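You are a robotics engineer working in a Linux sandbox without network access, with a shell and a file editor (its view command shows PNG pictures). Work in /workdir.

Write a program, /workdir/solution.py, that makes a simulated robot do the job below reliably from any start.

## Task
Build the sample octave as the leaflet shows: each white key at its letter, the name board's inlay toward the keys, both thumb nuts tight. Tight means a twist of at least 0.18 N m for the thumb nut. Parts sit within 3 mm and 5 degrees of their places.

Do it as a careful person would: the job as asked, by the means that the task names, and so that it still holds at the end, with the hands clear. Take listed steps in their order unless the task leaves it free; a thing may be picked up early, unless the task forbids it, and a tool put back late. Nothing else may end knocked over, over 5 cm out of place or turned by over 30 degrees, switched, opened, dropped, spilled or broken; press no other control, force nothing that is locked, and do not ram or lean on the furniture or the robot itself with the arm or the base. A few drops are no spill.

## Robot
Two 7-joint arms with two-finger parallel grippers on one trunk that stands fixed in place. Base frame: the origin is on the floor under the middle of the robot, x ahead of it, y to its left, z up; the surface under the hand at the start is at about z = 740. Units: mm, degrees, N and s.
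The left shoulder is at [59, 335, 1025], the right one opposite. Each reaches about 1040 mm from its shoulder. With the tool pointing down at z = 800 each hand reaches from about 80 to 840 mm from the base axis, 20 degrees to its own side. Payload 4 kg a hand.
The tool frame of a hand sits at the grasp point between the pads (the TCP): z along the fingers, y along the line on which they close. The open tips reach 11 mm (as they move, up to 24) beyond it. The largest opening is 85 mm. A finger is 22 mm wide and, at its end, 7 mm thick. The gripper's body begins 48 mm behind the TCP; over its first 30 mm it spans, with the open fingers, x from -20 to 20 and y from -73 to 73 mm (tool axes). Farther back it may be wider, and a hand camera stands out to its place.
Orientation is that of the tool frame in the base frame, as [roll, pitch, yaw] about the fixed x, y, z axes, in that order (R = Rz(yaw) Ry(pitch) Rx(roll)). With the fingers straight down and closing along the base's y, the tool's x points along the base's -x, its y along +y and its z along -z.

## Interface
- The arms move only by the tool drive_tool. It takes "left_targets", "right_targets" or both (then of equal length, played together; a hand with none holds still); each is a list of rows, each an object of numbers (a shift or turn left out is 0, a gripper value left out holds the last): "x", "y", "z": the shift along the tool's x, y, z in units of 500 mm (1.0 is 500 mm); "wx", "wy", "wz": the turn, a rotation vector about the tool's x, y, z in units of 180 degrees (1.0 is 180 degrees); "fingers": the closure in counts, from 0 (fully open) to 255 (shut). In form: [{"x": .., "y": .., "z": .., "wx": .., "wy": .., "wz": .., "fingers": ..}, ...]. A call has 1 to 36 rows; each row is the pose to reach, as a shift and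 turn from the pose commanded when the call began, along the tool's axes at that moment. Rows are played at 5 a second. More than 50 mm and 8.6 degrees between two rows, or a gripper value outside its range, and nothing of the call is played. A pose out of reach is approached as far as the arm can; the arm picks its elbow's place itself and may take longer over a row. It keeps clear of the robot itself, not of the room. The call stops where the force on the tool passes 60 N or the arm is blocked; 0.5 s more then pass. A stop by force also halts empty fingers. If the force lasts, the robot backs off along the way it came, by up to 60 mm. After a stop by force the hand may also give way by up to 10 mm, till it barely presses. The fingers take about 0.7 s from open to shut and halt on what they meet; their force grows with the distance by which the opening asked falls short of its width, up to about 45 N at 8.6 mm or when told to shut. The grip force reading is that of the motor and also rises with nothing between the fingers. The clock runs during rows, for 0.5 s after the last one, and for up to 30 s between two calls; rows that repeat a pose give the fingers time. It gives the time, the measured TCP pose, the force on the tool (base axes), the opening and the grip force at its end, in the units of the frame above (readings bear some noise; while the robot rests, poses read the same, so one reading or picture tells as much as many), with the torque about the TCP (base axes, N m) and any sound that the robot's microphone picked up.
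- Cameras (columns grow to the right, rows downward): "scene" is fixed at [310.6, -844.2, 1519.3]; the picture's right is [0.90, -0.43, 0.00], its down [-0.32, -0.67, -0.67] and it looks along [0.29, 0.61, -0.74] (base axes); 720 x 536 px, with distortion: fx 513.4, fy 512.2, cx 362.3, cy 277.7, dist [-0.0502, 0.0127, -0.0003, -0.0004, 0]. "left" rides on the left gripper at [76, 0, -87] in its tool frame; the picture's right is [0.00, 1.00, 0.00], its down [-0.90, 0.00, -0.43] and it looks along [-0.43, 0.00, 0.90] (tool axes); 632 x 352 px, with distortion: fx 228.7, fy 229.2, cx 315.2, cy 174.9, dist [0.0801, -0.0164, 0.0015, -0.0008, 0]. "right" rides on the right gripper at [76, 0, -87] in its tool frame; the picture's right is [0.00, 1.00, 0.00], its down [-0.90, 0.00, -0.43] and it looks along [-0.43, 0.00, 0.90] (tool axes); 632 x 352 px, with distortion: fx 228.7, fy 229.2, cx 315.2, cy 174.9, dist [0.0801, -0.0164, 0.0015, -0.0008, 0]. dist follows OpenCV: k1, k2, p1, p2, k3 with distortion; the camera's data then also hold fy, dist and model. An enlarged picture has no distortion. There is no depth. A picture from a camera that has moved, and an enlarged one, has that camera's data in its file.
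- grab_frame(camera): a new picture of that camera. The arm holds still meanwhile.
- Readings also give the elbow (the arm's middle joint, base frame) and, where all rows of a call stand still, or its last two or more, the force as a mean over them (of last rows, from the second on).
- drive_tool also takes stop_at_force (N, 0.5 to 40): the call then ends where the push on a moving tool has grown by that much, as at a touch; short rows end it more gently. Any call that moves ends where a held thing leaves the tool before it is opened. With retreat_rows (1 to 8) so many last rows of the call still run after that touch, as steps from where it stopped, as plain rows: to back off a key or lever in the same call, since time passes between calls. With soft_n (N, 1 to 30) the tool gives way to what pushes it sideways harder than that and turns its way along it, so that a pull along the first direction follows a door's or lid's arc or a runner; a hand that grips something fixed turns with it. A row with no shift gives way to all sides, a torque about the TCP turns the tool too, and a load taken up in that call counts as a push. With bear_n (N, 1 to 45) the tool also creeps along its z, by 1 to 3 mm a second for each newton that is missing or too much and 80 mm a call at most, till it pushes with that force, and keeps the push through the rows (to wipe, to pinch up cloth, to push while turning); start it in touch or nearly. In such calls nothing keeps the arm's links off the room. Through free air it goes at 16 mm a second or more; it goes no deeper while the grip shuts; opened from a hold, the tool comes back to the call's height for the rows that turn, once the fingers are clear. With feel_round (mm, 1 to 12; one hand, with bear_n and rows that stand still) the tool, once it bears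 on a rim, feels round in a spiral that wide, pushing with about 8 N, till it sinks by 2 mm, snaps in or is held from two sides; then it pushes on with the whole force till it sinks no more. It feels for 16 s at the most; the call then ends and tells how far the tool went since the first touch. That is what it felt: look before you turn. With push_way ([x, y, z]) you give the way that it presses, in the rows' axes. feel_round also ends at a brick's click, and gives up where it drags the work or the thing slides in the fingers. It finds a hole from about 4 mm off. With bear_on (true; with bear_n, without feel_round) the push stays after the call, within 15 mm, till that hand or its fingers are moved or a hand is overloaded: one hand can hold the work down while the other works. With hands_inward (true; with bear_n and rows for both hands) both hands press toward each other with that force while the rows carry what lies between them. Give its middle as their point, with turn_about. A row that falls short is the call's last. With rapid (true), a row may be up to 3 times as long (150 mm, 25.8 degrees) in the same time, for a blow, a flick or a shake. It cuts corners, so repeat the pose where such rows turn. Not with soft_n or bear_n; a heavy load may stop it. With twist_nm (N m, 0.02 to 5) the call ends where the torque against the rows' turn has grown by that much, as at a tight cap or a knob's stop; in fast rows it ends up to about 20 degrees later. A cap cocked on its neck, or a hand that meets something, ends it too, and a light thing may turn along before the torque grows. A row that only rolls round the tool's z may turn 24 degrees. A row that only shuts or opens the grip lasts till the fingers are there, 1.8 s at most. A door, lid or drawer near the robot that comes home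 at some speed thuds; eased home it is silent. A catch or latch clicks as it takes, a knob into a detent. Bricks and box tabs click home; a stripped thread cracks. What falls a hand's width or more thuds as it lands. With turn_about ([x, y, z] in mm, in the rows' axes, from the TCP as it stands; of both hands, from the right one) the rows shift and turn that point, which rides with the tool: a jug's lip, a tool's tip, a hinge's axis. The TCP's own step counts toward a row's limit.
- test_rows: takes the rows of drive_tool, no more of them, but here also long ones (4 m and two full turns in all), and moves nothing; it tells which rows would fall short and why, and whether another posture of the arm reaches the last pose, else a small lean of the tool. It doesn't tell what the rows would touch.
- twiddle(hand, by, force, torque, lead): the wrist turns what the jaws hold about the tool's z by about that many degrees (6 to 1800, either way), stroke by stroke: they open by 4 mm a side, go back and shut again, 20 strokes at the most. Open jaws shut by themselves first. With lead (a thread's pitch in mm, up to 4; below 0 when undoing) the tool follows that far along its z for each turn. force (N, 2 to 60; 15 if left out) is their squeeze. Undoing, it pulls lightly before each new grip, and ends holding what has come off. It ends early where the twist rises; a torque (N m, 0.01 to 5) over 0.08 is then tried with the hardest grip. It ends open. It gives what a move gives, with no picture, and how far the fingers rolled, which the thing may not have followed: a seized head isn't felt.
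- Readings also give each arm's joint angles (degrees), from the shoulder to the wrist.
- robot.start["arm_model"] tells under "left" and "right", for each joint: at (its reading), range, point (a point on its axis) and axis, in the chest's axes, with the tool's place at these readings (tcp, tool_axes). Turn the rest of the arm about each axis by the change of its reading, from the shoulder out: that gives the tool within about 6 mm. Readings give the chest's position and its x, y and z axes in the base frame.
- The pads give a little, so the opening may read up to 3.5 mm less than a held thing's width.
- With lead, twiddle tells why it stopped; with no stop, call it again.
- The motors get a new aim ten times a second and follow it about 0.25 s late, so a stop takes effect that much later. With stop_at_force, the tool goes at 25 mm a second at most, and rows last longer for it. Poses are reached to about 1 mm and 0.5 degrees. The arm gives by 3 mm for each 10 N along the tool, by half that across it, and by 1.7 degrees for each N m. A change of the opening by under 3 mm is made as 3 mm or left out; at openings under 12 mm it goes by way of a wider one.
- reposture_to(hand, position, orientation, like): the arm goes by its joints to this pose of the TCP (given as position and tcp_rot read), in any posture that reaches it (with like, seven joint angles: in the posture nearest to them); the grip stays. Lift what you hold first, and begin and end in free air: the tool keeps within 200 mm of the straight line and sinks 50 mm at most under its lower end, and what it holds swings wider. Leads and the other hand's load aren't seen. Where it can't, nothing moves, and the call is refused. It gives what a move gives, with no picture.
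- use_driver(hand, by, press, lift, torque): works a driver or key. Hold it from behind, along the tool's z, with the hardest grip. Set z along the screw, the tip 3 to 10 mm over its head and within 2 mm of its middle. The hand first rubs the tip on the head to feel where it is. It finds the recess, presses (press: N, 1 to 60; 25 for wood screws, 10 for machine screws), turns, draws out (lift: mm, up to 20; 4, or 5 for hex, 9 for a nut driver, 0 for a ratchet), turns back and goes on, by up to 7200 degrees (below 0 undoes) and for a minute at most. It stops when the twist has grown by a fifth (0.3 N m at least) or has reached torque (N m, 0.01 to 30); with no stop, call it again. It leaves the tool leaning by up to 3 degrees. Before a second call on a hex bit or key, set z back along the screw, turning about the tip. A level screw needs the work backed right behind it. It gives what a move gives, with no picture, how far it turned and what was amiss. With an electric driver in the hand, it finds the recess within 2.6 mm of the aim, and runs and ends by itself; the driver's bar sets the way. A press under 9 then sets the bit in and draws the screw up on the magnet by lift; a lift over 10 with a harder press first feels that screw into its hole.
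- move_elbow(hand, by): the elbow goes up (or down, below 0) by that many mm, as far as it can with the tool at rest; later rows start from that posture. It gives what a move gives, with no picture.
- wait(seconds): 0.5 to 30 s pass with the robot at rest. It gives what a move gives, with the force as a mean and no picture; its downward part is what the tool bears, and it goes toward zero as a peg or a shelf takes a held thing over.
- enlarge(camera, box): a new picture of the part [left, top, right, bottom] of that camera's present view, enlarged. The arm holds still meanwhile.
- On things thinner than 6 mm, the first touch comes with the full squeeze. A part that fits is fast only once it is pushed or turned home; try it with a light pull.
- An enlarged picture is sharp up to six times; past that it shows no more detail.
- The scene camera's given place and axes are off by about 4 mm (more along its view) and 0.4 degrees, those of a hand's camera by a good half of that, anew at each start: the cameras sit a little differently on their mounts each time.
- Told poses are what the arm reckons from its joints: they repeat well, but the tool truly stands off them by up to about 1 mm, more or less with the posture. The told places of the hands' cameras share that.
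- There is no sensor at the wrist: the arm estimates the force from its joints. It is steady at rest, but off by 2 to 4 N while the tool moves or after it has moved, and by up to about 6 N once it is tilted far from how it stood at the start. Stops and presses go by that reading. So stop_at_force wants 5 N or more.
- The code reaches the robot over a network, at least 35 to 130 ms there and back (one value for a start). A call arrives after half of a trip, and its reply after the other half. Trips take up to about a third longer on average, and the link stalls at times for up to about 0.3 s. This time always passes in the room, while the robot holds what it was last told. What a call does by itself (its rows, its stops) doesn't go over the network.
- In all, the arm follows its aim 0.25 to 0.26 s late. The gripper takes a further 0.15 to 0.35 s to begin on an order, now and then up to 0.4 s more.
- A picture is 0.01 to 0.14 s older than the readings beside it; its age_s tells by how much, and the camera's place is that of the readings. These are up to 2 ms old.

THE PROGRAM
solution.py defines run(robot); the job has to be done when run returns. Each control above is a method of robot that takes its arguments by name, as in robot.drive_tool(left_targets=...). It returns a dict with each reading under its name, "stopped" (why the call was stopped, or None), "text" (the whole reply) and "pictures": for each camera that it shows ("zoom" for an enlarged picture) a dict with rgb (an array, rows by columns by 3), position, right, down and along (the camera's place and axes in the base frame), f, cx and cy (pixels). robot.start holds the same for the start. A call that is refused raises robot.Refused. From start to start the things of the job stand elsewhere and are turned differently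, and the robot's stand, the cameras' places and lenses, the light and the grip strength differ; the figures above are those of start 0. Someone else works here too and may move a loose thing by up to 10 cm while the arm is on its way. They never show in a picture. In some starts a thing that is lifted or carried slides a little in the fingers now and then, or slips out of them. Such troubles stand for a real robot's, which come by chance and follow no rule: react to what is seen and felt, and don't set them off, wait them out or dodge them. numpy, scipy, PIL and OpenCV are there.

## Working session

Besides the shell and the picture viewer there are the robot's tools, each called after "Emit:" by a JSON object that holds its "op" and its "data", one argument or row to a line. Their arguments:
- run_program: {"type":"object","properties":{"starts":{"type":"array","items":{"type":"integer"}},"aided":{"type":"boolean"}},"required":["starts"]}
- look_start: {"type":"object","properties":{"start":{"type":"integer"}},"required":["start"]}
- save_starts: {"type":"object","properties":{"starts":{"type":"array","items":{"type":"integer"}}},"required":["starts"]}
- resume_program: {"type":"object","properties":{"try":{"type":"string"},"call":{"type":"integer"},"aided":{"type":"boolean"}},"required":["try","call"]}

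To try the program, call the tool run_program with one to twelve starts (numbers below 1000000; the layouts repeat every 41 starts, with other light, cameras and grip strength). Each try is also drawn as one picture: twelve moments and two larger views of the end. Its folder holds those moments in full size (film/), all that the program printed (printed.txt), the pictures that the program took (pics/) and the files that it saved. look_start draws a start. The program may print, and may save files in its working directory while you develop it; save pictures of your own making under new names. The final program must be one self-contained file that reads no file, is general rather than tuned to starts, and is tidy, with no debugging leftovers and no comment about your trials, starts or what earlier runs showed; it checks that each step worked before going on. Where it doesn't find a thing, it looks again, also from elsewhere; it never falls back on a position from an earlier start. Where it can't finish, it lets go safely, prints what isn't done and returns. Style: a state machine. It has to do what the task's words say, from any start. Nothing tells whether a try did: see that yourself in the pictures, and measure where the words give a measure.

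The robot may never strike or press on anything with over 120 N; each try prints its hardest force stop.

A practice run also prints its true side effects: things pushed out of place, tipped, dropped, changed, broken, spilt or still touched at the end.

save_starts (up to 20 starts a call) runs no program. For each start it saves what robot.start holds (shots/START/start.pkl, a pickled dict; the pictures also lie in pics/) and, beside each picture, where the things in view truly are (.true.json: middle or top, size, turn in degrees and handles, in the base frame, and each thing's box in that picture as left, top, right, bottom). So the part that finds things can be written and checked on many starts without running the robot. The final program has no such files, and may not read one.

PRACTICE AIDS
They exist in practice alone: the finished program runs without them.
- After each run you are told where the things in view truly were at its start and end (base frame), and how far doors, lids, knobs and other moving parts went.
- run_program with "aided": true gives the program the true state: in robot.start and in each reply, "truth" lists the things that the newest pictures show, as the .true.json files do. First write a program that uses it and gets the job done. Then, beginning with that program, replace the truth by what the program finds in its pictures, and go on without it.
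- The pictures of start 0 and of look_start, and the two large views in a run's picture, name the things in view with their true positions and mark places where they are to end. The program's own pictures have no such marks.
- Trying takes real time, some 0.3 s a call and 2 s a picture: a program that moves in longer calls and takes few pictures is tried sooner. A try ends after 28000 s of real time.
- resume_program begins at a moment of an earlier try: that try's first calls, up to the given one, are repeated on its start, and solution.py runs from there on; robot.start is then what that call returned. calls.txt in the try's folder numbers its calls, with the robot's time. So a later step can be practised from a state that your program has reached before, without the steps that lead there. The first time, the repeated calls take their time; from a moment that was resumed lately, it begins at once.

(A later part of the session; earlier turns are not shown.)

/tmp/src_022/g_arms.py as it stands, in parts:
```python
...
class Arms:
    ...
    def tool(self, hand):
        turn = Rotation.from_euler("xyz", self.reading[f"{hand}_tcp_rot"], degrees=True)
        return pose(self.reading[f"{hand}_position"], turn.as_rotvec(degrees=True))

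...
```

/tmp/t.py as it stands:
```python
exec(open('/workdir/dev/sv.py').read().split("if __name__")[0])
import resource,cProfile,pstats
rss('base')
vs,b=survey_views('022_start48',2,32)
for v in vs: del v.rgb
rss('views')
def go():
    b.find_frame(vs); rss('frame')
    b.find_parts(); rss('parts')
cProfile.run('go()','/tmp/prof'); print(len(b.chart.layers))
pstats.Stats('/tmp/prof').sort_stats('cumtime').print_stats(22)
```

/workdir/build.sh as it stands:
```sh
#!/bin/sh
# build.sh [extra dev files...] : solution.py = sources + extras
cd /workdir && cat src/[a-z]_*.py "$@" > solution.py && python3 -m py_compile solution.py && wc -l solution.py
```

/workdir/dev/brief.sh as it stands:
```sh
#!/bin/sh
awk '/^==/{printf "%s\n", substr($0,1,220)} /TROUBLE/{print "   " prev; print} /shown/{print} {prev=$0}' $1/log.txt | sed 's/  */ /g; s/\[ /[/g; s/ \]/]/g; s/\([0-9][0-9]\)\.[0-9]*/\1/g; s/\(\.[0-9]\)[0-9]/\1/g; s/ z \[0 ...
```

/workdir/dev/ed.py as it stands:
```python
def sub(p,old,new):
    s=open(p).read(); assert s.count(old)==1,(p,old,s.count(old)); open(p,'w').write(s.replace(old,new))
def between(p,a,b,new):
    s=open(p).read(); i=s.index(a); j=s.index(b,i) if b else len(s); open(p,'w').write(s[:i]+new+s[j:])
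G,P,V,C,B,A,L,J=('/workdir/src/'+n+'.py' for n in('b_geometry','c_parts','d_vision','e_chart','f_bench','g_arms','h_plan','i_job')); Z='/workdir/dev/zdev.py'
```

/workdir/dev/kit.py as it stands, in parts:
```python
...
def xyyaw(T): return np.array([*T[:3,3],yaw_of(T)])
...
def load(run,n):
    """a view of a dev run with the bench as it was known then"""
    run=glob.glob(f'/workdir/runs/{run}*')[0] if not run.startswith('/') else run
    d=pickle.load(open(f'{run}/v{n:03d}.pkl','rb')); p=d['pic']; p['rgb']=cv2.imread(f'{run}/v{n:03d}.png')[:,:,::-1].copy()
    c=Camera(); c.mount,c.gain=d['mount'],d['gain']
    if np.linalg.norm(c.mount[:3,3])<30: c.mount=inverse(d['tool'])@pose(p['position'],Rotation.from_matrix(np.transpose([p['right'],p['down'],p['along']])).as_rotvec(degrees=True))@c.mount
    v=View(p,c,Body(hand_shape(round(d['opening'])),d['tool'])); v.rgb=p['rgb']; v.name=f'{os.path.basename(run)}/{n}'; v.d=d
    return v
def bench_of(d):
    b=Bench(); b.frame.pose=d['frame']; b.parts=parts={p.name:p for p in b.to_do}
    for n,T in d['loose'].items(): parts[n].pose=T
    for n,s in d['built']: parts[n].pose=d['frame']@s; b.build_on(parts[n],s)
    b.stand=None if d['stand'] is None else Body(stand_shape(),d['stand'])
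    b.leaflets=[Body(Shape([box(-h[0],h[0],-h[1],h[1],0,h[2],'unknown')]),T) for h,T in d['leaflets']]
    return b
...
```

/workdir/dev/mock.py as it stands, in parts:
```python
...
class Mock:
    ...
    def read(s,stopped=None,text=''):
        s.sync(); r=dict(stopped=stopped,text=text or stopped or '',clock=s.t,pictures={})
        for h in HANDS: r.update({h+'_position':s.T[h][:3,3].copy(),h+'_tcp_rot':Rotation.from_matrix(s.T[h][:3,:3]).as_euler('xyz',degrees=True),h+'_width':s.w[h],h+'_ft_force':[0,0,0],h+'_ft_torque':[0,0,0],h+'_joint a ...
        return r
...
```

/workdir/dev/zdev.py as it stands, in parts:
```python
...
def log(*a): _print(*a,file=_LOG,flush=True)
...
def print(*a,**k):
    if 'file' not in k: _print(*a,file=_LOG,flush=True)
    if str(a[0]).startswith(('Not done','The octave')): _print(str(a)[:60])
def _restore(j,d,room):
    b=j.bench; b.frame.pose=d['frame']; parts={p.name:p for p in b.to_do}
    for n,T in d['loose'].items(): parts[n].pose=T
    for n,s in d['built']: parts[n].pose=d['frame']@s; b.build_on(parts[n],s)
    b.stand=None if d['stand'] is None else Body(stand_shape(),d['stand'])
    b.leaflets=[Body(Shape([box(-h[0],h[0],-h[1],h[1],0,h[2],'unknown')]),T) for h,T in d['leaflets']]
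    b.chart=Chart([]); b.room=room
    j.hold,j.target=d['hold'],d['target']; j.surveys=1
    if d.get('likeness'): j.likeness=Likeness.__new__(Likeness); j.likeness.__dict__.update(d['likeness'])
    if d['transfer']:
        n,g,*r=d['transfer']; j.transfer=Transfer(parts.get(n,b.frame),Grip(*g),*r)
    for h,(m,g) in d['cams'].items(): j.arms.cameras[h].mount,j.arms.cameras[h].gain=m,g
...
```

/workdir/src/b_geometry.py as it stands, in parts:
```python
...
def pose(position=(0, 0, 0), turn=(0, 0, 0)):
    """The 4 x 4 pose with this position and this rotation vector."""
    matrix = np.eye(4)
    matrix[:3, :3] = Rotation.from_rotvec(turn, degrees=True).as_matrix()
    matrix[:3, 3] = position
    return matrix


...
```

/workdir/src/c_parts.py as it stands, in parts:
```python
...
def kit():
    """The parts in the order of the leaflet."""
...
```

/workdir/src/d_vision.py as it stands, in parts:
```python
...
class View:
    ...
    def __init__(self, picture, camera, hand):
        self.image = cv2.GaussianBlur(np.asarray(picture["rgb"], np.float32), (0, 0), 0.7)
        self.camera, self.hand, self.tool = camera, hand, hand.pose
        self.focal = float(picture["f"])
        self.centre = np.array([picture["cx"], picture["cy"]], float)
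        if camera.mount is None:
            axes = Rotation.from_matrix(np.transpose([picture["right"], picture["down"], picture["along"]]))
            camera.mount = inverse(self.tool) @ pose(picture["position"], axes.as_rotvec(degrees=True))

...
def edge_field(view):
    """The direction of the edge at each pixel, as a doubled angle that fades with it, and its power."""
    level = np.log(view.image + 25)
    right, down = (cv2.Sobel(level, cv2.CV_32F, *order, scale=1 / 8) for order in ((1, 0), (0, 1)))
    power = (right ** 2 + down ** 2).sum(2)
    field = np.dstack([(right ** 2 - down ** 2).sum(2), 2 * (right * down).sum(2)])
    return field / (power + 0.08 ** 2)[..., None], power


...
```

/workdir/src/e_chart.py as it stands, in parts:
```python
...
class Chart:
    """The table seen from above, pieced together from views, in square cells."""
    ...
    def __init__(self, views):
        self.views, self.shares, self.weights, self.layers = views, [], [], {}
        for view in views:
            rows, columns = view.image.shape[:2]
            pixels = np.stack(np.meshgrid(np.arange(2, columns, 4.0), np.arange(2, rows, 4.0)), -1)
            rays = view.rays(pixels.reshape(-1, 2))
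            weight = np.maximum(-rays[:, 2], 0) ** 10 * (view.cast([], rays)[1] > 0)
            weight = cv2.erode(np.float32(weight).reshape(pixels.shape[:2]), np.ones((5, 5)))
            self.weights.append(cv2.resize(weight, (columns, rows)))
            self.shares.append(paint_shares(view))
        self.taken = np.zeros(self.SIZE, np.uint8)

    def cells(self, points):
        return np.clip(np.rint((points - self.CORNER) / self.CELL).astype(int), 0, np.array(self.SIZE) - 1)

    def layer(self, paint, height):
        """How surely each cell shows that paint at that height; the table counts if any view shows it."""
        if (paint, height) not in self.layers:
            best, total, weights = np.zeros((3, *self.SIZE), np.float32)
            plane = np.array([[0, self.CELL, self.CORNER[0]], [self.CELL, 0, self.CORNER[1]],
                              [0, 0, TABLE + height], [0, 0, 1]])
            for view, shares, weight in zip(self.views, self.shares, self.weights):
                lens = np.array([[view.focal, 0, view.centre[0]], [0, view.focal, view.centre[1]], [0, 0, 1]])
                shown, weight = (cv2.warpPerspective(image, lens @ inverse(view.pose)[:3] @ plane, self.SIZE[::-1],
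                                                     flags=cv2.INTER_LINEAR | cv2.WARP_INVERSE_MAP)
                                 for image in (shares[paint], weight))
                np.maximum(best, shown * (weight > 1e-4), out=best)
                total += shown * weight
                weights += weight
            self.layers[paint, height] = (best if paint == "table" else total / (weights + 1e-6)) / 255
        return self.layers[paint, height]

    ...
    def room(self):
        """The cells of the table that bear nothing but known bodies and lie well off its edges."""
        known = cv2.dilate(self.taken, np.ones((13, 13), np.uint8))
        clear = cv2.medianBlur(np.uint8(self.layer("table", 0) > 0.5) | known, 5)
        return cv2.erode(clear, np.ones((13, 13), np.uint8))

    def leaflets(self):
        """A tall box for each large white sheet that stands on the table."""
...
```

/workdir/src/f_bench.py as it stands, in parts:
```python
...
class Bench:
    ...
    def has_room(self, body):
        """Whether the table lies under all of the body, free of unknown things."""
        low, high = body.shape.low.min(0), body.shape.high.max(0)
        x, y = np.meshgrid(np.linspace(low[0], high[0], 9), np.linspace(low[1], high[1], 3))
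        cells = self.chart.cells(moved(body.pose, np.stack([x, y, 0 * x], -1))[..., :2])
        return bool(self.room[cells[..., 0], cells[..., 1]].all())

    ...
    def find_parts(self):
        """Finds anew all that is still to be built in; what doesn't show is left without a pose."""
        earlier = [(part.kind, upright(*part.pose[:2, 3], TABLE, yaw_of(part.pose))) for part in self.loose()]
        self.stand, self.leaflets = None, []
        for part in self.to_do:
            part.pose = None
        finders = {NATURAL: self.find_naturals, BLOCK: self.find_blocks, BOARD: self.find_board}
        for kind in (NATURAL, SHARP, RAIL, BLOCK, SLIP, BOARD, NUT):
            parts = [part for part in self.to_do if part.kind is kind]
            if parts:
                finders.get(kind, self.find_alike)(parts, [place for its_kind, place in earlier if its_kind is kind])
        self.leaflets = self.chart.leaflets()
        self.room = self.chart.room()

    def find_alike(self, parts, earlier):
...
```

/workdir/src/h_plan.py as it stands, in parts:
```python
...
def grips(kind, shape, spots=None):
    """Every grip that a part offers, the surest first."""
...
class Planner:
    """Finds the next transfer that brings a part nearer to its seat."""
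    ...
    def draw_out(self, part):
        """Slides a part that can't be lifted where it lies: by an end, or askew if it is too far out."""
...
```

```bash
cd /workdir && cat > /tmp/e.py <<'EOF'
exec(open('/workdir/dev/ed.py').read())
sub(V,'cv2.GaussianBlur(np.asarray(picture["rgb"], np.float32), (0, 0), 0.7)','cv2.GaussianBlur(np.ascontiguousarray(picture["rgb"], np.uint8), (0, 0), 0.7)')
sub(V,'level = np.log(view.image + 25)','level = np.log(np.float32(view.image) + 25)')
sub(C,'''    def cells(self, points):
        return np.clip(np.rint((points - self.CORNER) / self.CELL).astype(int), 0, np.array(self.SIZE) - 1)
''','''    @classmethod
    def cells(cls, points):
        return np.clip(np.rint((points - cls.CORNER) / cls.CELL).astype(int), 0, np.array(cls.SIZE) - 1)
''')
sub(C,'''            weight = cv2.erode(np.float32(weight).reshape(pixels.shape[:2]), np.ones((5, 5)))
            self.weights.append(cv2.resize(weight, (columns, rows)))
''','''            self.weights.append(cv2.erode(np.float32(weight).reshape(pixels.shape[:2]), np.ones((5, 5))))
''')
sub(C,'''                                 for image in (shares[paint], weight))
''','''                                 for image in (shares[paint], cv2.resize(weight, view.image.shape[1::-1])))
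''')
sub(B,'cells = self.chart.cells(','cells = Chart.cells(')
sub(B,'''        self.leaflets = self.chart.leaflets()
        self.room = self.chart.room()
''','''        self.leaflets, self.room = self.chart.leaflets(), self.chart.room()
        self.chart = None
''')
sub(Z,"b.chart=Chart([]); b.room=room","b.room=room")
EOF
python3 /tmp/e.py; sed -i 's/; print(len(b.chart.layers))//; s/^pstats.*//; s/cProfile.run(.go()., *.\/tmp\/prof.)/go()/' /tmp/t.py; (python3 /tmp/t.py > /tmp/a.out 2>&1 &); python3 dev/reg.py 022_start43 022_start42; cat /tmp/a.out
```

```text
022_start43 2 True leaflets [[1005.0, 685.0], [978.0, -955.0], [1034.0, -100.0]] [] cpu 61
022_start42 2 True leaflets [[1000.0, 731.0], [1018.0, -897.0], [1030.0, -63.0]] [] cpu 66
base 93 93 cpu 0.7
views 138 138 cpu 1.1
frame 243 243 cpu 16.0
parts 227 345 cpu 63.7
```

```bash
cd /workdir && ./build.sh dev/zdev.py && D=/tmp/mockB timeout 500 python3 dev/mock.py /tmp/s54.pkl slide:2:0:25 2>&1 | tail -3; dev/brief.sh /tmp/mockB 170
```

```text
1812 solution.py
('The octave is built.',)
on frame: 19 ['key C', 'key D', 'key E', 'sharp 1', 'sharp 2', 'key F', 'key G', 'key A', 'key B', 'sharp 3', 'sharp 4', 'sharp 5']
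== stop rail right at [577 -570 1.1] grip [25 0. 26] cost 0.0 to [567 -133 90] seat 0
 shown stop rail [-0.0 -0.0 -0.2 0.0 -0.2 0.0]
== left thumb nut right at [798 -587 -2.4] grip [-0. 0. 27] z [0.1 -0.1 -0.9] cost 7.3 to [740 -520 -2.4] table 0
== left thumb nut right at [740 -520 -2.4] grip [0. 0. 26] cost 0.0 to [567 -30 0.2] seat 0
 shown left thumb nut [0.0 -0.1 -0.4 0.1 0.3 0.]
== right thumb nut right at [799 -633 -2.7] grip [-0.3 0. 28] z [0.4 0. -0.9] cost 8.0 to [700 -600 -2.7] table 0
== right thumb nut right at [700 -600 -2.7] grip [0. 0. 26] cost 0.0 to [568 -235 0.3] seat 0
 shown right thumb nut [0.1 -0.0 0.7 0.0 0.9 0.]
== bass key block left at [569 349 -0.2] grip [22 0. 73] cost 2.0 to [384 -30 0.1] seat 0
 shown bass key block [0.1 -0.1 -1.7 -0.0 0.0 -0.0]
== treble key block right at [908 -597 88] grip [87 0. 61] z [-0.6 -0.4 -0.5] flip True cost 30 to [883 -587 123] table 0
== treble key block right at [887 -579 123] grip [28 0. 64] z [-0.6 0. -0.7] cost 14 to [740 -560 123] table 0
== treble key block right at [740 -560 123] grip [21 0. 73] z [-0.1 0. -0.9] cost 5.7 to [385 -236 0.2] seat 0
 shown treble key block [0.2 0.0 -1.3 -0.0 0.1 0.0]
== key slip left at [661 404 2.1] grip [30 0. 50] cost 0.0 to [288 -133 -89] seat 10
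 shown key slip [0.0 0.0 -1.7 -0.0 -0.0 0.]
== name board left at [782 350 -167] grip [-14 -0. 46] z [-0.1 0. -0.9] flip True cost 5.7 to [454 -133 90] seat 0
 shown name board [-0.1 0.1 -1.0 0.0 0.1 -0.0]
```

```bash
cd /workdir && dev/brief.sh runs/021_start54 170 | grep "treble"; cat > /tmp/e.py <<'EOF'
exec(open('/workdir/dev/ed.py').read())
between(L,'''        ends = grips(part.kind, part.shape, tuple(''','''            swing = pose(''','''        ends, tips = (grips(part.kind, part.shape, tuple(part.shape.middle[0] + (part.shape.size[0] / 2 - inset) * side
                                                         for side in (-1, 1))) for inset in (22, -2))
        for skew, grip in itertools.chain(itertools.product([0], plain + ends + tips),
                                          itertools.product((15, -15, 25, -25, 35, -35, 45, -45), plain + ends)):
''')
EOF
python3 /tmp/e.py; cat > /tmp/t.py <<'EOF'
exec(open('/workdir/dev/kit.py').read())
for f,n in (('/tmp/s54.pkl','treble key block'),('/tmp/s43b.pkl','key G')):
    d=pickle.load(open(f,'rb')); b=bench_of(d); t0=time.process_time(); t=Planner(b).draw_out(b.parts[n])
    print(t and (t.grip.tool[:3,3],t.grip.tool[:3,2],t.grip.cost,t.grip.opening,xyyaw(t.part.pose),xyyaw(t.target)),time.process_time()-t0)
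EOF
python3 /tmp/t.py
```

```text
== treble key block right at [908 -598 88] grip [76 0. 80] z [-0.6 -0.4 -0.5] flip True cost 30 to [852 -589 123] table 0
== treble key block right at [895 -556 158] grip [-11 -0. 57] z [-0.6 0. -0.7] flip True cost 19 to [740 -560 90] table 0
== treble key block right at [740 -560 90] grip [21 0. 76] z [-0.2 0. -0.9] cost 8.8 to [384 -236 0.3] seat 0
 shown treble key block [1.1 -0.1 -0.0 0.2 -0.2 0.0]
(array([79.18,  0.  , 61.69]), array([-0.68, -0.48, -0.56]), np.float64(30.666666666666668), 85, array([ 908.5, -598.4,  740. ,   88.7]), array([ 879.3 , -588.24,  740.  ,  123.7 ])) 0.5462501719999999
(array([-155.7 ,    0.  ,   41.21]), array([ 0.,  0., -1.]), 4.0, 38.2, array([641.45,  25.61, 740.  ,   1.24]), array([616.46,  25.08, 740.  ,   1.24])) 1.4464159260000002
```

```bash
cd /workdir && ./build.sh dev/zdev.py && df -h /workdir | tail -1 && du -sh runs && (nohup sh -c 'for i in $(seq 1 400); do free -m | awk "NR==2{print \$3}"; sleep 10; done > /tmp/mem.txt' >/dev/null 2>&1 &)
```

```text
1813 solution.py
/dev/vda        252G  4.7G   77G   6% /
3.1G	runs
```

Emit:
{"op": "run_program", "data": {
  "starts": [49,51,53,55,56,58,59,60]
}}

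```text
start 49: the program ran to its end; ended at 1140 s after 455 calls; force stops 0; side effects: none; picture: runs/026_start49/film.png
truly, at the start (base frame, mm): sample key frame middle [637.0, -59.0, 783.0], turned -87.0 degrees; natural key middle [646.0, 204.0, 755.0], turned -90.0 degrees; sharp key middle [626.0, 159.0, 759.0], turned -87.0 degrees; natural key middle [571.0, -235.0, 755.0], turned -92.0 degrees; sharp key middle [666.0, -282.0, 759.0], turned -90.0 degrees; natural key middle [716.0, -466.0, 755.0], turned -87.0 degrees; natural key middle [647.0, -364.0, 755.0], turned -88.0 degrees; sharp key middle [666.0, 242.0, 759.0], turned -90.0 degrees; natural key middle [652.0, 106.0, 755.0], turned -90.0 degrees; sharp key middle [644.0, -421.0, 759.0], turned -90.0 degrees; natural key middle [789.0, 282.0, 755.0], turned 89.0 degrees; sharp key middle [715.0, 322.0, 759.0], turned -91.0 degrees; natural key middle [649.0, -319.0, 755.0], turned -90.0 degrees; bass key block middle [458.0, 383.0, 784.0], turned -89.0 degrees; treble key block middle [543.0, -528.0, 784.0], turned -87.0 degrees; key slip middle [600.0, 431.0, 757.0], turned 1.0 degrees
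truly, at the end (base frame, mm): sample key frame middle [521.0, -61.0, 783.0], turned -87.0 degrees; natural key middle [516.0, 10.0, 791.0], turned -87.0 degrees; sharp key middle [548.0, -122.0, 795.0], turned -88.0 degrees; natural key middle [517.0, -14.0, 791.0], turned -87.0 degrees; sharp key middle [543.0, -27.0, 795.0], turned -88.0 degrees; natural key middle [518.0, -37.0, 791.0], turned -87.0 degrees; natural key middle [519.0, -61.0, 791.0], turned -88.0 degrees; sharp key middle [545.0, -68.0, 795.0], turned -88.0 degrees; natural key middle [520.0, -85.0, 791.0], turned -88.0 degrees; sharp key middle [542.0, 1.0, 795.0], turned -88.0 degrees; natural key middle [522.0, -108.0, 791.0], turned -87.0 degrees; sharp key middle [546.0, -95.0, 795.0], turned -87.0 degrees; natural key middle [522.0, -132.0, 791.0], turned -88.0 degrees; bass key block middle [436.0, 38.0, 800.0], turned -87.0 degrees; treble key block middle [446.0, -167.0, 800.0], turned -88.0 degrees; key slip middle [344.0, -69.0, 773.0], turned -88.0 degrees
('The octave is built.',)

start 51: the program ran to its end; ended at 1361 s after 580 calls; force stops 0; side effects: none; picture: runs/026_start51/film.png
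truly, at the start (base frame, mm): sample key frame middle [633.0, -70.0, 783.0], turned -87.0 degrees; natural key middle [617.0, 194.0, 755.0], turned -90.0 degrees; sharp key middle [654.0, 154.0, 759.0], turned -89.0 degrees; natural key middle [625.0, -241.0, 755.0], turned 92.0 degrees; sharp key middle [666.0, -282.0, 759.0], turned -90.0 degrees; natural key middle [639.0, -469.0, 755.0], turned -91.0 degrees; natural key middle [658.0, -371.0, 755.0], turned -88.0 degrees; sharp key middle [627.0, 240.0, 759.0], turned -90.0 degrees; natural key middle [653.0, 115.0, 755.0], turned -90.0 degrees; sharp key middle [677.0, -419.0, 759.0], turned -92.0 degrees; natural key middle [694.0, 293.0, 755.0], turned -90.0 degrees; sharp key middle [750.0, 340.0, 759.0], turned -88.0 degrees; natural key middle [644.0, -319.0, 755.0], turned -90.0 degrees; bass key block middle [561.0, 406.0, 784.0], turned -93.0 degrees; treble key block middle [549.0, -531.0, 784.0], turned -92.0 degrees; key slip middle [704.0, 464.0, 757.0], turned -2.0 degrees
truly, at the end (base frame, mm): sample key frame middle [528.0, -71.0, 783.0], turned -87.0 degrees; natural key middle [522.0, -1.0, 791.0], turned -87.0 degrees; sharp key middle [553.0, -105.0, 795.0], turned -87.0 degrees; natural key middle [523.0, -24.0, 791.0], turned -87.0 degrees; sharp key middle [551.0, -78.0, 795.0], turned -87.0 degrees; natural key middle [525.0, -48.0, 791.0], turned -87.0 degrees; natural key middle [525.0, -71.0, 791.0], turned -87.0 degrees; sharp key middle [548.0, -9.0, 795.0], turned -87.0 degrees; natural key middle [527.0, -95.0, 791.0], turned -87.0 degrees; sharp key middle [554.0, -132.0, 795.0], turned -87.0 degrees; natural key middle [528.0, -119.0, 791.0], turned -87.0 degrees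; sharp key middle [549.0, -37.0, 795.0], turned -87.0 degrees; natural key middle [530.0, -142.0, 791.0], turned -87.0 degrees; bass key block middle [442.0, 27.0, 800.0], turned -87.0 degrees; treble key block middle [453.0, -178.0, 800.0], turned -87.0 degrees; key slip middle [351.0, -81.0, 773.0], turned -87.0 degrees
('The octave is built.',)

start 53: the program ran to its end; ended at 1229 s after 500 calls; force stops 0; side effects: none; picture: runs/026_start53/film.png
truly, at the start (base frame, mm): sample key frame middle [640.0, -74.0, 783.0], turned -90.0 degrees; natural key middle [652.0, 200.0, 755.0], turned -89.0 degrees; sharp key middle [643.0, 151.0, 759.0], turned -88.0 degrees; natural key middle [663.0, -231.0, 755.0], turned -89.0 degrees; sharp key middle [596.0, -272.0, 759.0], turned -92.0 degrees; natural key middle [656.0, -450.0, 755.0], turned -90.0 degrees; natural key middle [624.0, -378.0, 755.0], turned -89.0 degrees; sharp key middle [666.0, 242.0, 759.0], turned -90.0 degrees; natural key middle [641.0, 98.0, 755.0], turned -95.0 degrees; sharp key middle [666.0, -417.0, 759.0], turned -90.0 degrees; natural key middle [534.0, 281.0, 755.0], turned -91.0 degrees; sharp key middle [681.0, 332.0, 759.0], turned -89.0 degrees; natural key middle [697.0, -336.0, 755.0], turned -90.0 degrees; bass key block middle [528.0, 387.0, 784.0], turned -89.0 degrees; treble key block middle [558.0, -524.0, 784.0], turned 97.0 degrees; key slip middle [618.0, 450.0, 757.0], turned -7.0 degrees
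truly, at the end (base frame, mm): sample key frame middle [523.0, -74.0, 783.0], turned -90.0 degrees; natural key middle [522.0, -3.0, 791.0], turned -90.0 degrees; sharp key middle [547.0, -82.0, 795.0], turned -90.0 degrees; natural key middle [522.0, -26.0, 791.0], turned -90.0 degrees; sharp key middle [547.0, -12.0, 795.0], turned -90.0 degrees; natural key middle [522.0, -50.0, 791.0], turned -91.0 degrees; natural key middle [521.0, -73.0, 791.0], turned -90.0 degrees; sharp key middle [546.0, -109.0, 795.0], turned -90.0 degrees; natural key middle [521.0, -97.0, 791.0], turned -91.0 degrees; sharp key middle [547.0, -41.0, 795.0], turned -90.0 degrees; natural key middle [521.0, -121.0, 791.0], turned -90.0 degrees; sharp key middle [546.0, -136.0, 795.0], turned -90.0 degrees; natural key middle [520.0, -144.0, 791.0], turned -90.0 degrees; bass key block middle [443.0, 30.0, 800.0], turned -91.0 degrees; treble key block middle [442.0, -176.0, 800.0], turned -90.0 degrees; key slip middle [346.0, -73.0, 773.0], turned -90.0 degrees
('The octave is built.',)

start 55: the program ran to its end; ended at 1185 s after 462 calls; force stops 0; side effects: none; picture: runs/026_start55/film.png
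truly, at the start (base frame, mm): sample key frame middle [687.0, -102.0, 783.0], turned -88.0 degrees; natural key middle [722.0, 146.0, 755.0], turned -86.0 degrees; sharp key middle [716.0, 102.0, 759.0], turned -90.0 degrees; natural key middle [710.0, -269.0, 755.0], turned -89.0 degrees; sharp key middle [723.0, -324.0, 759.0], turned -86.0 degrees; natural key middle [690.0, -507.0, 755.0], turned -90.0 degrees; natural key middle [682.0, -421.0, 755.0], turned -90.0 degrees; sharp key middle [711.0, 197.0, 759.0], turned -90.0 degrees; natural key middle [689.0, 63.0, 755.0], turned -92.0 degrees; sharp key middle [727.0, -469.0, 759.0], turned -88.0 degrees; natural key middle [674.0, 237.0, 755.0], turned -89.0 degrees; sharp key middle [716.0, 282.0, 759.0], turned -90.0 degrees; natural key middle [688.0, -369.0, 755.0], turned -91.0 degrees; bass key block middle [524.0, 331.0, 784.0], turned -90.0 degrees; treble key block middle [569.0, -570.0, 784.0], turned -82.0 degrees; key slip middle [701.0, 405.0, 757.0], turned -6.0 degrees
truly, at the end (base frame, mm): sample key frame middle [508.0, -101.0, 783.0], turned -88.0 degrees; natural key middle [504.0, -30.0, 791.0], turned -88.0 degrees; sharp key middle [532.0, -109.0, 795.0], turned -88.0 degrees; natural key middle [505.0, -54.0, 791.0], turned -88.0 degrees; sharp key middle [533.0, -163.0, 795.0], turned -88.0 degrees; natural key middle [505.0, -78.0, 791.0], turned -88.0 degrees; natural key middle [506.0, -101.0, 791.0], turned -88.0 degrees; sharp key middle [531.0, -68.0, 795.0], turned -89.0 degrees; natural key middle [507.0, -125.0, 791.0], turned -88.0 degrees; sharp key middle [533.0, -136.0, 795.0], turned -88.0 degrees; natural key middle [507.0, -149.0, 791.0], turned -88.0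 degrees; sharp key middle [530.0, -39.0, 795.0], turned -89.0 degrees; natural key middle [508.0, -172.0, 791.0], turned -88.0 degrees; bass key block middle [425.0, -1.0, 800.0], turned -88.0 degrees; treble key block middle [431.0, -206.0, 800.0], turned -88.0 degrees; key slip middle [331.0, -107.0, 773.0], turned -88.0 degrees
('The octave is built.',)

start 56: the program ran to its end; ended at 1394 s after 739 calls; force stops 0; side effects: none; picture: runs/026_start56/film.png
truly, at the start (base frame, mm): sample key frame middle [652.0, -78.0, 783.0], turned -88.0 degrees; natural key middle [640.0, 193.0, 755.0], turned -90.0 degrees; sharp key middle [666.0, 152.0, 759.0], turned -90.0 degrees; natural key middle [666.0, -244.0, 755.0], turned -90.0 degrees; sharp key middle [676.0, -282.0, 759.0], turned -89.0 degrees; natural key middle [609.0, -451.0, 755.0], turned -88.0 degrees; natural key middle [722.0, -379.0, 755.0], turned -90.0 degrees; sharp key middle [621.0, 239.0, 759.0], turned -92.0 degrees; natural key middle [530.0, 97.0, 755.0], turned -95.0 degrees; sharp key middle [666.0, -417.0, 759.0], turned -90.0 degrees; natural key middle [640.0, 289.0, 755.0], turned -90.0 degrees; sharp key middle [637.0, 333.0, 759.0], turned -90.0 degrees; natural key middle [603.0, -330.0, 755.0], turned -91.0 degrees; bass key block middle [522.0, 377.0, 784.0], turned -87.0 degrees; treble key block middle [534.0, -511.0, 784.0], turned -84.0 degrees; key slip middle [550.0, 439.0, 757.0], turned 8.0 degrees
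truly, at the end (base frame, mm): sample key frame middle [524.0, -79.0, 783.0], turned -88.0 degrees; natural key middle [519.0, -8.0, 791.0], turned -88.0 degrees; sharp key middle [547.0, -86.0, 795.0], turned -88.0 degrees; natural key middle [519.0, -32.0, 791.0], turned -88.0 degrees; sharp key middle [546.0, -45.0, 795.0], turned -88.0 degrees; natural key middle [521.0, -55.0, 791.0], turned -88.0 degrees; natural key middle [521.0, -79.0, 791.0], turned -88.0 degrees; sharp key middle [545.0, -16.0, 795.0], turned -88.0 degrees; natural key middle [522.0, -102.0, 791.0], turned -88.0 degrees; sharp key middle [548.0, -113.0, 795.0], turned -88.0 degrees; natural key middle [523.0, -126.0, 791.0], turned -88.0 degrees; sharp key middle [549.0, -140.0, 795.0], turned -88.0 degrees; natural key middle [524.0, -149.0, 791.0], turned -88.0 degrees; bass key block middle [522.0, 377.0, 784.0], turned -87.0 degrees; treble key block middle [534.0, -511.0, 784.0], turned -84.0 degrees; key slip middle [550.0, 439.0, 757.0], turned 8.0 degrees
('Not done:', 'right thumb nut, bass key block, treble key b

start 58: the program ran to its end; ended at 1544 s after 780 calls; force stops 0; side effects: none; picture: runs/026_start58/film.png
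truly, at the start (base frame, mm): sample key frame middle [619.0, -63.0, 783.0], turned -88.0 degrees; natural key middle [636.0, 197.0, 755.0], turned -92.0 degrees; sharp key middle [602.0, 147.0, 759.0], turned -91.0 degrees; natural key middle [643.0, -229.0, 755.0], turned -88.0 degrees; sharp key middle [682.0, -273.0, 759.0], turned -88.0 degrees; natural key middle [610.0, -460.0, 755.0], turned -88.0 degrees; natural key middle [622.0, -373.0, 755.0], turned -87.0 degrees; sharp key middle [654.0, 242.0, 759.0], turned -87.0 degrees; natural key middle [646.0, 102.0, 755.0], turned -88.0 degrees; sharp key middle [666.0, -417.0, 759.0], turned -90.0 degrees; natural key middle [604.0, 292.0, 755.0], turned -88.0 degrees; sharp key middle [666.0, 332.0, 759.0], turned -90.0 degrees; natural key middle [630.0, -324.0, 755.0], turned -89.0 degrees; bass key block middle [465.0, 385.0, 784.0], turned -89.0 degrees; treble key block middle [548.0, -519.0, 784.0], turned -92.0 degrees; key slip middle [587.0, 447.0, 757.0], turned -4.0 degrees
truly, at the end (base frame, mm): sample key frame middle [524.0, -61.0, 783.0], turned -88.0 degrees; natural key middle [519.0, 9.0, 791.0], turned -88.0 degrees; sharp key middle [547.0, -69.0, 795.0], turned -88.0 degrees; natural key middle [520.0, -14.0, 791.0], turned -88.0 degrees; sharp key middle [545.0, 1.0, 795.0], turned -88.0 degrees; natural key middle [521.0, -38.0, 791.0], turned -88.0 degrees; natural key middle [521.0, -62.0, 791.0], turned -88.0 degrees; sharp key middle [549.0, -122.0, 795.0], turned -88.0 degrees; natural key middle [522.0, -85.0, 791.0], turned -88.0 degrees; sharp key middle [546.0, -27.0, 795.0], turned -88.0 degrees; natural key middle [523.0, -108.0, 791.0], turned -88.0 degrees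; sharp key middle [548.0, -96.0, 795.0], turned -88.0 degrees; natural key middle [524.0, -132.0, 791.0], turned -88.0 degrees; bass key block middle [465.0, 385.0, 784.0], turned -89.0 degrees; treble key block middle [541.0, -480.0, 784.0], turned -92.0 degrees; key slip middle [587.0, 447.0, 757.0], turned -4.0 degrees
('Not done:', 'right thumb nut, bass key block, treble key b

start 59: the program ran to its end; ended at 1438 s after 665 calls; force stops 0; side effects: none; picture: runs/026_start59/film.png
truly, at the start (base frame, mm): sample key frame middle [630.0, -59.0, 783.0], turned -87.0 degrees; natural key middle [680.0, 197.0, 755.0], turned -91.0 degrees; sharp key middle [614.0, 154.0, 759.0], turned -89.0 degrees; natural key middle [660.0, -234.0, 755.0], turned -90.0 degrees; sharp key middle [672.0, -274.0, 759.0], turned -88.0 degrees; natural key middle [573.0, -468.0, 755.0], turned -89.0 degrees; natural key middle [714.0, -380.0, 755.0], turned -91.0 degrees; sharp key middle [641.0, 242.0, 759.0], turned -92.0 degrees; natural key middle [655.0, 110.0, 755.0], turned -88.0 degrees; sharp key middle [666.0, -417.0, 759.0], turned -90.0 degrees; natural key middle [682.0, 280.0, 755.0], turned -90.0 degrees; sharp key middle [667.0, 332.0, 759.0], turned -92.0 degrees; natural key middle [674.0, -318.0, 755.0], turned -89.0 degrees; bass key block middle [550.0, 388.0, 784.0], turned -95.0 degrees; treble key block middle [504.0, -522.0, 784.0], turned -90.0 degrees; key slip middle [554.0, 456.0, 757.0], turned -1.0 degrees
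truly, at the end (base frame, mm): sample key frame middle [514.0, -60.0, 783.0], turned -87.0 degrees; natural key middle [508.0, 10.0, 791.0], turned -87.0 degrees; sharp key middle [535.0, -26.0, 795.0], turned -87.0 degrees; natural key middle [510.0, -13.0, 791.0], turned -87.0 degrees; sharp key middle [538.0, -67.0, 795.0], turned -87.0 degrees; natural key middle [511.0, -37.0, 791.0], turned -87.0 degrees; natural key middle [511.0, -60.0, 791.0], turned -87.0 degrees; sharp key middle [534.0, 3.0, 795.0], turned -87.0 degrees; natural key middle [513.0, -84.0, 791.0], turned -87.0 degrees; sharp key middle [539.0, -94.0, 795.0], turned -87.0 degrees; natural key middle [515.0, -107.0, 791.0], turned -87.0 degrees; sharp key middle [541.0, -121.0, 795.0], turned -87.0 degrees; natural key middle [516.0, -131.0, 791.0], turned -87.0 degrees; bass key block middle [428.0, 38.0, 800.0], turned -86.0 degrees; treble key block middle [440.0, -167.0, 800.0], turned -87.0 degrees; key slip middle [337.0, -70.0, 773.0], turned -87.0 degrees
('Not done:', 'name board')

start 60: the program ran to its end; ended at 1162 s after 469 calls; force stops 0; side effects: none; picture: runs/026_start60/film.png
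truly, at the start (base frame, mm): sample key frame middle [633.0, -61.0, 783.0], turned -93.0 degrees; natural key middle [649.0, 193.0, 755.0], turned -91.0 degrees; sharp key middle [666.0, 152.0, 759.0], turned -90.0 degrees; natural key middle [607.0, -231.0, 755.0], turned -93.0 degrees; sharp key middle [659.0, -281.0, 759.0], turned -87.0 degrees; natural key middle [641.0, -453.0, 755.0], turned -90.0 degrees; natural key middle [611.0, -379.0, 755.0], turned -89.0 degrees; sharp key middle [607.0, 238.0, 759.0], turned -87.0 degrees; natural key middle [613.0, 107.0, 755.0], turned -89.0 degrees; sharp key middle [666.0, -417.0, 759.0], turned -90.0 degrees; natural key middle [726.0, 285.0, 755.0], turned -92.0 degrees; sharp key middle [621.0, 342.0, 759.0], turned -89.0 degrees; natural key middle [653.0, -329.0, 755.0], turned -92.0 degrees; bass key block middle [562.0, 395.0, 784.0], turned -98.0 degrees; treble key block middle [515.0, -522.0, 784.0], turned 102.0 degrees; key slip middle [516.0, 458.0, 757.0], turned 2.0 degrees
truly, at the end (base frame, mm): sample key frame middle [514.0, -62.0, 783.0], turned -93.0 degrees; natural key middle [515.0, 8.0, 791.0], turned -93.0 degrees; sharp key middle [536.0, -99.0, 795.0], turned -93.0 degrees; natural key middle [514.0, -15.0, 791.0], turned -92.0 degrees; sharp key middle [540.0, -2.0, 795.0], turned -93.0 degrees; natural key middle [514.0, -39.0, 791.0], turned -93.0 degrees; natural key middle [512.0, -63.0, 791.0], turned -93.0 degrees; sharp key middle [537.0, -72.0, 795.0], turned -93.0 degrees; natural key middle [511.0, -86.0, 791.0], turned -93.0 degrees; sharp key middle [540.0, -31.0, 795.0], turned -92.0 degrees; natural key middle [510.0, -110.0, 791.0], turned -93.0 degrees;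 sharp key middle [535.0, -126.0, 795.0], turned -93.0 degrees; natural key middle [509.0, -133.0, 791.0], turned -93.0 degrees; bass key block middle [439.0, 44.0, 800.0], turned -93.0 degrees; treble key block middle [430.0, -162.0, 800.0], turned -93.0 degrees; key slip middle [337.0, -54.0, 773.0], turned -93.0 degrees
('The octave is built.',)
```

```bash
cd /workdir; sort -n /tmp/mem.txt | tail -1; for s in 49 51 53 55 56 58 59 60; do echo "--- $s"; grep -n "TROUBLE\|SLIP\|^check:\|^choose:\|^finish:" runs/026_start$s/log.txt | cut -c1-140; done
```

```text
2657
--- 49
--- 51
72:  TROUBLE the hand met something on its way to the key E
475:  TROUBLE the key slip doesn't go home
--- 53
323:  TROUBLE the fingers did not close on the left thumb nut
--- 55
--- 56
209:  TROUBLE the fingers did not close on the key B
418:  TROUBLE the right thumb nut doesn't get tight
435:  TROUBLE the right thumb nut is not where it was
--- 58
51:   SLIP key D at [-0.68  0.58 21.29]
53:  TROUBLE stopped in row 4 (right hand): the held thing left the tool; the commanded pose is now the measured one
139:   SLIP sharp 2 at [ -0.04   1.   104.54]
141:  TROUBLE stopped in row 5 (right hand): the held thing left the tool; the commanded pose is now the measured one
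403:   SLIP left thumb nut at [-35.67 165.61 108.03]
405:  TROUBLE stopped in row 7 (right hand): the held thing left the tool; the commanded pose is now the measured one
464:   SLIP right thumb nut at [-2.87  0.93 19.93]
466:  TROUBLE stopped in row 4 (right hand): the held thing left the tool; the commanded pose is now the measured one
499:  TROUBLE the right thumb nut doesn't get tight
--- 59
212:   SLIP key B at [ -1.17  -0.72 104.39]
214:  TROUBLE stopped in row 5 (right hand): the held thing left the tool; the commanded pose is now the measured one
521:   SLIP name board at [  0.58   0.13 115.93]
523:  TROUBLE stopped in row 5 (left hand): the held thing left the tool; the commanded pose is now the measured one
--- 60
```

```bash
cd /workdir && for s in 56 58 59; do echo "--- $s"; dev/brief.sh runs/026_start$s 150 | tail -12; grep "^  frame:" runs/026_start$s/log.txt | cut -c1-2000 | sed 's/.*\(stop rail\|left thumb\)/\1/; s/  */ /g' | tail -8 | cut -c1-250; done
```

```text
--- 56
== stop rail right at [556 -604 0.3] grip [25 0. 26] cost 0.0 to [625 -75 92] seat 0
 shown stop rail [0.8 0.0 2.7 -0.0 0.3 0.0]
== left thumb nut right at [744 -552 -2.1] grip [0.0 0. 26] z [0.1 0. -0.9] cost 2.7 to [740 -520 -2.1] table 0
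== left thumb nut right at [740 -520 -2.1] grip [0. 0. 26] cost 0.0 to [622 26 2.1] seat 0
 shown left thumb nut [-0.0 -0.1 1.5 0.1 0.8 0.]
== right thumb nut right at [879 -493 -5.9] grip [-0.3 0. 28] z [0.4 0. -0.9] cost 8.0 to [740 -480 -5.9] table 0
== right thumb nut right at [740 -480 -5.9] grip [0. 0. 26] cost 0.0 to [630 -176 2.2] seat 0
 call 436 twiddle fingers rolled: 0.0 / strokes: 0 / stopped: the jaws are shut, and hold nothing
 TROUBLE the right thumb nut doesn't get tight
== right thumb nut left at [669 703 7.0] grip [0.0 0. 26] z [0.1 0. -0.9] cost 2.7 to [460 240 7.0] table 0
 fit v263 2 q 0.1 [1.1 0.6 -0. -0. -0. -0.1]
 TROUBLE the right thumb nut is not where it was
left thumb nut:[ 745 -552 -3] right thumb nut:[ 880 -494 -6] bass key block:[521 378 3] treble key block:[ 533 -510 6] key slip:[ 548 439 -172] name board:[ 815 401 -156]
left thumb nut:[ 745 -552 -2] right thumb nut:[ 880 -493 -6] bass key block:[521 378 3] treble key block:[ 533 -511 6] key slip:[ 548 439 -172] name board:[ 815 401 -156]
 frame:[353 -85 2] right thumb nut:- bass key block:[521 377 3] treble key block:[ 533 -510 6] key slip:[548 439 8] name board:[ 815 401 -156]
 frame:[353 -85 2] right thumb nut:- bass key block:[521 377 3] treble key block:[ 533 -511 6] key slip:[548 439 8] name board:[ 815 401 -156]
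 frame:[354 -85 2] right thumb nut:[669 704 7] bass key block:[520 378 3] treble key block:[ 533 -511 6] key slip:[ 548 439 -172] name board:[ 814 401 -156]
 frame:[353 -85 2] right thumb nut:- bass key block:[521 377 3] treble key block:[ 533 -510 6] key slip:[548 439 8] name board:[ 814 401 -156]
 frame:[353 -85 2] right thumb nut:- bass key block:[521 378 3] treble key block:[ 533 -511 6] key slip:[549 439 8] name board:[ 815 401 -156]
 frame:[353 -85 2] right thumb nut:- bass key block:[521 378 3] treble key block:[ 533 -511 6] key slip:[ 548 439 -172] name board:[ 815 401 -156]
--- 58
== left thumb nut right at [740 -520 -2.2] grip [0. 0. 26] cost 0.0 to [624 44 1.8] seat 0
 call 463 drive_tool stopped in row 7 (right hand): the held thing left the tool; the commanded pose is now the
 TROUBLE stopped in row 7 (right hand): the held thing left the tool; the commanded pose is now the measured one
== left thumb nut right at [840 -480 -1.7] grip [-0.3 0. 28] z [0.4 0. -0.9] cost 8.0 to [740 -480 -1.7] table 0
== left thumb nut right at [740 -480 -1.7] grip [0. 0. 26] cost 0.0 to [621 43 2.0] seat 0
 shown left thumb nut [0.0 0.1 2.3 -0.0 -0.5 0.]
== right thumb nut right at [654 -343 -3.5] grip [0. 0. 26] cost 0.0 to [629 -160 1.9] seat 0
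 call 556 drive_tool stopped in row 4 (right hand): the held thing left the tool; the commanded pose is now the
 TROUBLE stopped in row 4 (right hand): the held thing left the tool; the commanded pose is now the measured one
== right thumb nut right at [654 -341 -1.9] grip [0. 0. 26] cost 0.0 to [629 -161 2.0] seat 0
 call 629 twiddle fingers rolled: 0.0 / strokes: 0 / stopped: the jaws are shut, and hold nothing
 TROUBLE the right thumb nut doesn't get tight
left thumb nut:[ 841 -481 -2] right thumb nut:[ 828 -548 -4] bass key block:[465 384 1] treble key block:[ 547 -520 -2] key slip:[587 446 175] name board:[829 393 175]
left thumb nut:[ 828 -548 -5] right thumb nut:[ 841 -480 -6] bass key block:[466 384 1] treble key block:[ 547 -520 -3] key slip:[587 446 176] name board:[829 393 175]
left thumb nut:[ 828 -549 -2] right thumb nut:[ 841 -481 -2] bass key block:[466 384 1] treble key block:[ 547 -520 -2] key slip:[587 446 176] name board:[829 393 175]
left thumb nut:[ 841 -481 -2] right thumb nut:[ 654 -343 -4] bass key block:[466 384 1] treble key block:[ 540 -481 -2] key slip:[587 446 175] name board:[829 393 175]
 frame:[354 -68 2] right thumb nut:[ 654 -341 -2] bass key block:[466 384 1] treble key block:[ 540 -482 -2] key slip:[587 446 -4] name board:[829 393 175]
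 frame:[354 -68 2] right thumb nut:- bass key block:[466 384 1] treble key block:[ 540 -482 -2] key slip:[587 446 -5] name board:[829 393 175]
 frame:[354 -68 2] right thumb nut:- bass key block:[466 384 1] treble key block:[ 540 -482 -2] key slip:[587 446 175] name board:[829 393 175]
 frame:[354 -68 2] right thumb nut:- bass key block:[466 384 1] treble key block:[ 540 -482 -2] key slip:[587 446 -5] name board:[829 393 175]
--- 59
== right thumb nut right at [802 -520 -2.1] grip [-0.0 0. 27] z [0.2 0. -0.9] cost 5.3 to [740 -520 -2.1] table 0
== right thumb nut right at [740 -520 -2.1] grip [0. 0. 26] cost 0.0 to [622 -156 3.4] seat 0
 shown right thumb nut [0.1 -0.1 4.5 0.0 0.0 -0.]
== bass key block left at [549 389 -5.4] grip [22 0. 73] cost 2.0 to [428 37 3.0] seat 0
 shown bass key block [0.5 0.0 0.8 0.0 0.3 0.0]
== treble key block right at [500 -480 0.0] grip [22 0. 73] cost 2.0 to [438 -167 3.3] seat 0
 shown treble key block [0.8 -0.1 -1.1 0.0 0.3 0.0]
== key slip left at [553 457 -0.8] grip [30 0. 50] cost 0.0 to [336 -68 -86] seat 10
 shown key slip [-0.0 0.0 0.2 -0.0 -0.1 -0.]
== name board left at [831 413 167] grip [-14 -0. 48] z [-0.4 0. -0.9] flip True cost 11 to [503 -60 93] seat 0
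 call 514 drive_tool stopped in row 5 (left hand): the held thing left the tool; the commanded pose is now the 
 TROUBLE stopped in row 5 (left hand): the held thing left the tool; the commanded pose is now the measured one
left thumb nut:[ 769 -477 -5] right thumb nut:[ 802 -521 -5] bass key block:[549 389 -5] treble key block:[ 503 -522 0] key slip:[553 457 -1] name board:[831 414 168]
left thumb nut:[ 769 -477 -4] right thumb nut:[ 802 -521 -2] bass key block:[549 389 -5] treble key block:[ 503 -522 0] key slip:[553 457 -1] name board:[832 414 168]
 frame:[344 -70 3] name board:-
 frame:[345 -70 3] name board:-
 frame:[345 -69 3] name board:-
```

```bash
cd /workdir && sed -n 392,420p runs/026_start56/log.txt | cut -c1-330; echo; sed -n 476,500p runs/026_start58/log.txt | cut -c1-330
```

```text
== right thumb nut right at [ 740.  -480.    -5.9] grip [ 0.    0.   26.57] z [ 0.  0. -1.] flip False cost 0.0 to [ 630.16 -176.98    2.25] seat 0 cpu 0.4
approach call 415 t=900 pic 161
   fit v162 2 q 0.94 [-0.6  -0.01 -0.    0.    0.   -0.18]
grip call 417 t=903 pic 162
   feel from [ 0.3  -0.04 62.03] [0.1  0.3  1.02] to [ 0.4  -0.14 -0.47] [-0.   -0.2  -0.38] F [-1.6 -1.2 -1. ] w 41.5
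   fit v163 2 q 0.85 [-0.84  0.11 -0.   -0.    0.    0.16]
   hold [ 1.38 -0.11  0.57  0.   -0.2  -2.22] w 26.8 J [-12.2, 70.2, 1.3, 36.7, -1.2, 73.3, 8.2]
lift call 420 t=908 pic 163
   like v164 196 q 0.61 slid [ 0. -0.  0.]
carry call 423 t=912 pic 164
aim call 424 t=916 pic 164
   like v165 196 q 0.50 slid [-0.  0.  0.]
   fit v165 141 q 0.82 [ 0.28 -0.6   2.95 -0.05  0.05 -0.21]
   like v166 196 q 0.56 slid [-0.  0.  0.]
   fit v166 141 q 0.80 [ 0.3   2.07  2.73  0.    0.03 -0.7 ]
lower call 428 t=920 pic 166
   call 429 drive_tool stopped in row 5 (right hand): the force on the tool changed by as much as was asked; the 
   feel from [-0.35  0.17 11.59] [-0.   -0.07 -0.09] to [ 0.45 -0.93  4.49] [-0.   -0.07 -0.09] F [-0.2  1.   0.8] w 25.6
screw call 429 t=922 pic 166
   call 430 twiddle fingers rolled: 170.0 / strokes: 2 / stopped: the grip shut on nothing
   call 431 twiddle fingers rolled: 0.0 / strokes: 0 / stopped: the jaws are shut, and hold nothing
   call 432 twiddle fingers rolled: 0.0 / strokes: 0 / stopped: the jaws are shut, and hold nothing
   call 433 twiddle fingers rolled: 0.0 / strokes: 0 / stopped: the jaws are shut, and hold nothing
   call 434 twiddle fingers rolled: 0.0 / strokes: 0 / stopped: the jaws are shut, and hold nothing
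   call 435 twiddle fingers rolled: 0.0 / strokes: 0 / stopped: the jaws are shut, and hold nothing
   call 436 twiddle fingers rolled: 0.0 / strokes: 0 / stopped: the jaws are shut, and hold nothing
  TROUBLE the right thumb nut doesn't get tight
screw: the right thumb nut doesn't get tight
recover call 436 t=957 pic 166

grip call 610 t=1177 pic 271
   feel from [-1.84 -1.95 62.53] [ 0.   -0.1   0.26] to [0.76 0.55 0.03] [ 0.    0.   -0.24] F [ 0.5  0.1 -0.4] w 41.2
   fit v272 2 q 0.64 [ 1.38 -0.36 -0.   -0.   -0.   -0.06]
   hold [ 2.65  1.2  -0.13 -0.    0.    1.7 ] w 24.8 J [-10.3, 57.0, -18.8, 71.4, 19.3, 54.7, -13.4]
lift call 613 t=1182 pic 272
   like v273 274 q 0.62 slid [-0.  0. -0.]
carry call 616 t=1185 pic 273
aim call 617 t=1188 pic 273
   like v274 274 q 0.65 slid [-0. -0. -0.]
   fit v274 141 q 0.84 [-0.15 -1.09  1.79 -0.15  0.05 -0.06]
   like v275 274 q 0.61 slid [-0. -0. -0.]
   fit v275 141 q 0.83 [ 0.38 -1.63  2.52 -0.11  0.13  0.03]
lower call 621 t=1193 pic 275
   call 622 drive_tool stopped in row 5 (right hand): the force on the tool changed by as much as was asked; the 
   feel from [ 0.28  0.19 13.79] [0.01 0.12 0.12] to [0.68 0.59 5.59] [ 0.01  0.12 -0.18] F [ 1.1 -0.2  0.8] w 24.8
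screw call 622 t=1195 pic 275
   call 623 twiddle fingers rolled: 530.0 / strokes: 4 / stopped: the grip shut on nothing
   call 624 twiddle fingers rolled: 733.0 / strokes: 6 / stopped: the grip shut on nothing
   call 625 twiddle fingers rolled: 0.0 / strokes: 0 / stopped: the jaws are shut, and hold nothing
   call 626 twiddle fingers rolled: 0.0 / strokes: 0 / stopped: the jaws are shut, and hold nothing
   call 627 twiddle fingers rolled: 0.0 / strokes: 0 / stopped: the jaws are shut, and hold nothing
   call 628 twiddle fingers rolled: 0.0 / strokes: 0 / stopped: the jaws are shut, and hold nothing
   call 629 twiddle fingers rolled: 0.0 / strokes: 0 / stopped: the jaws are shut, and hold nothing
  TROUBLE the right thumb nut doesn't get tight
screw: the right thumb nut doesn't get tight
```

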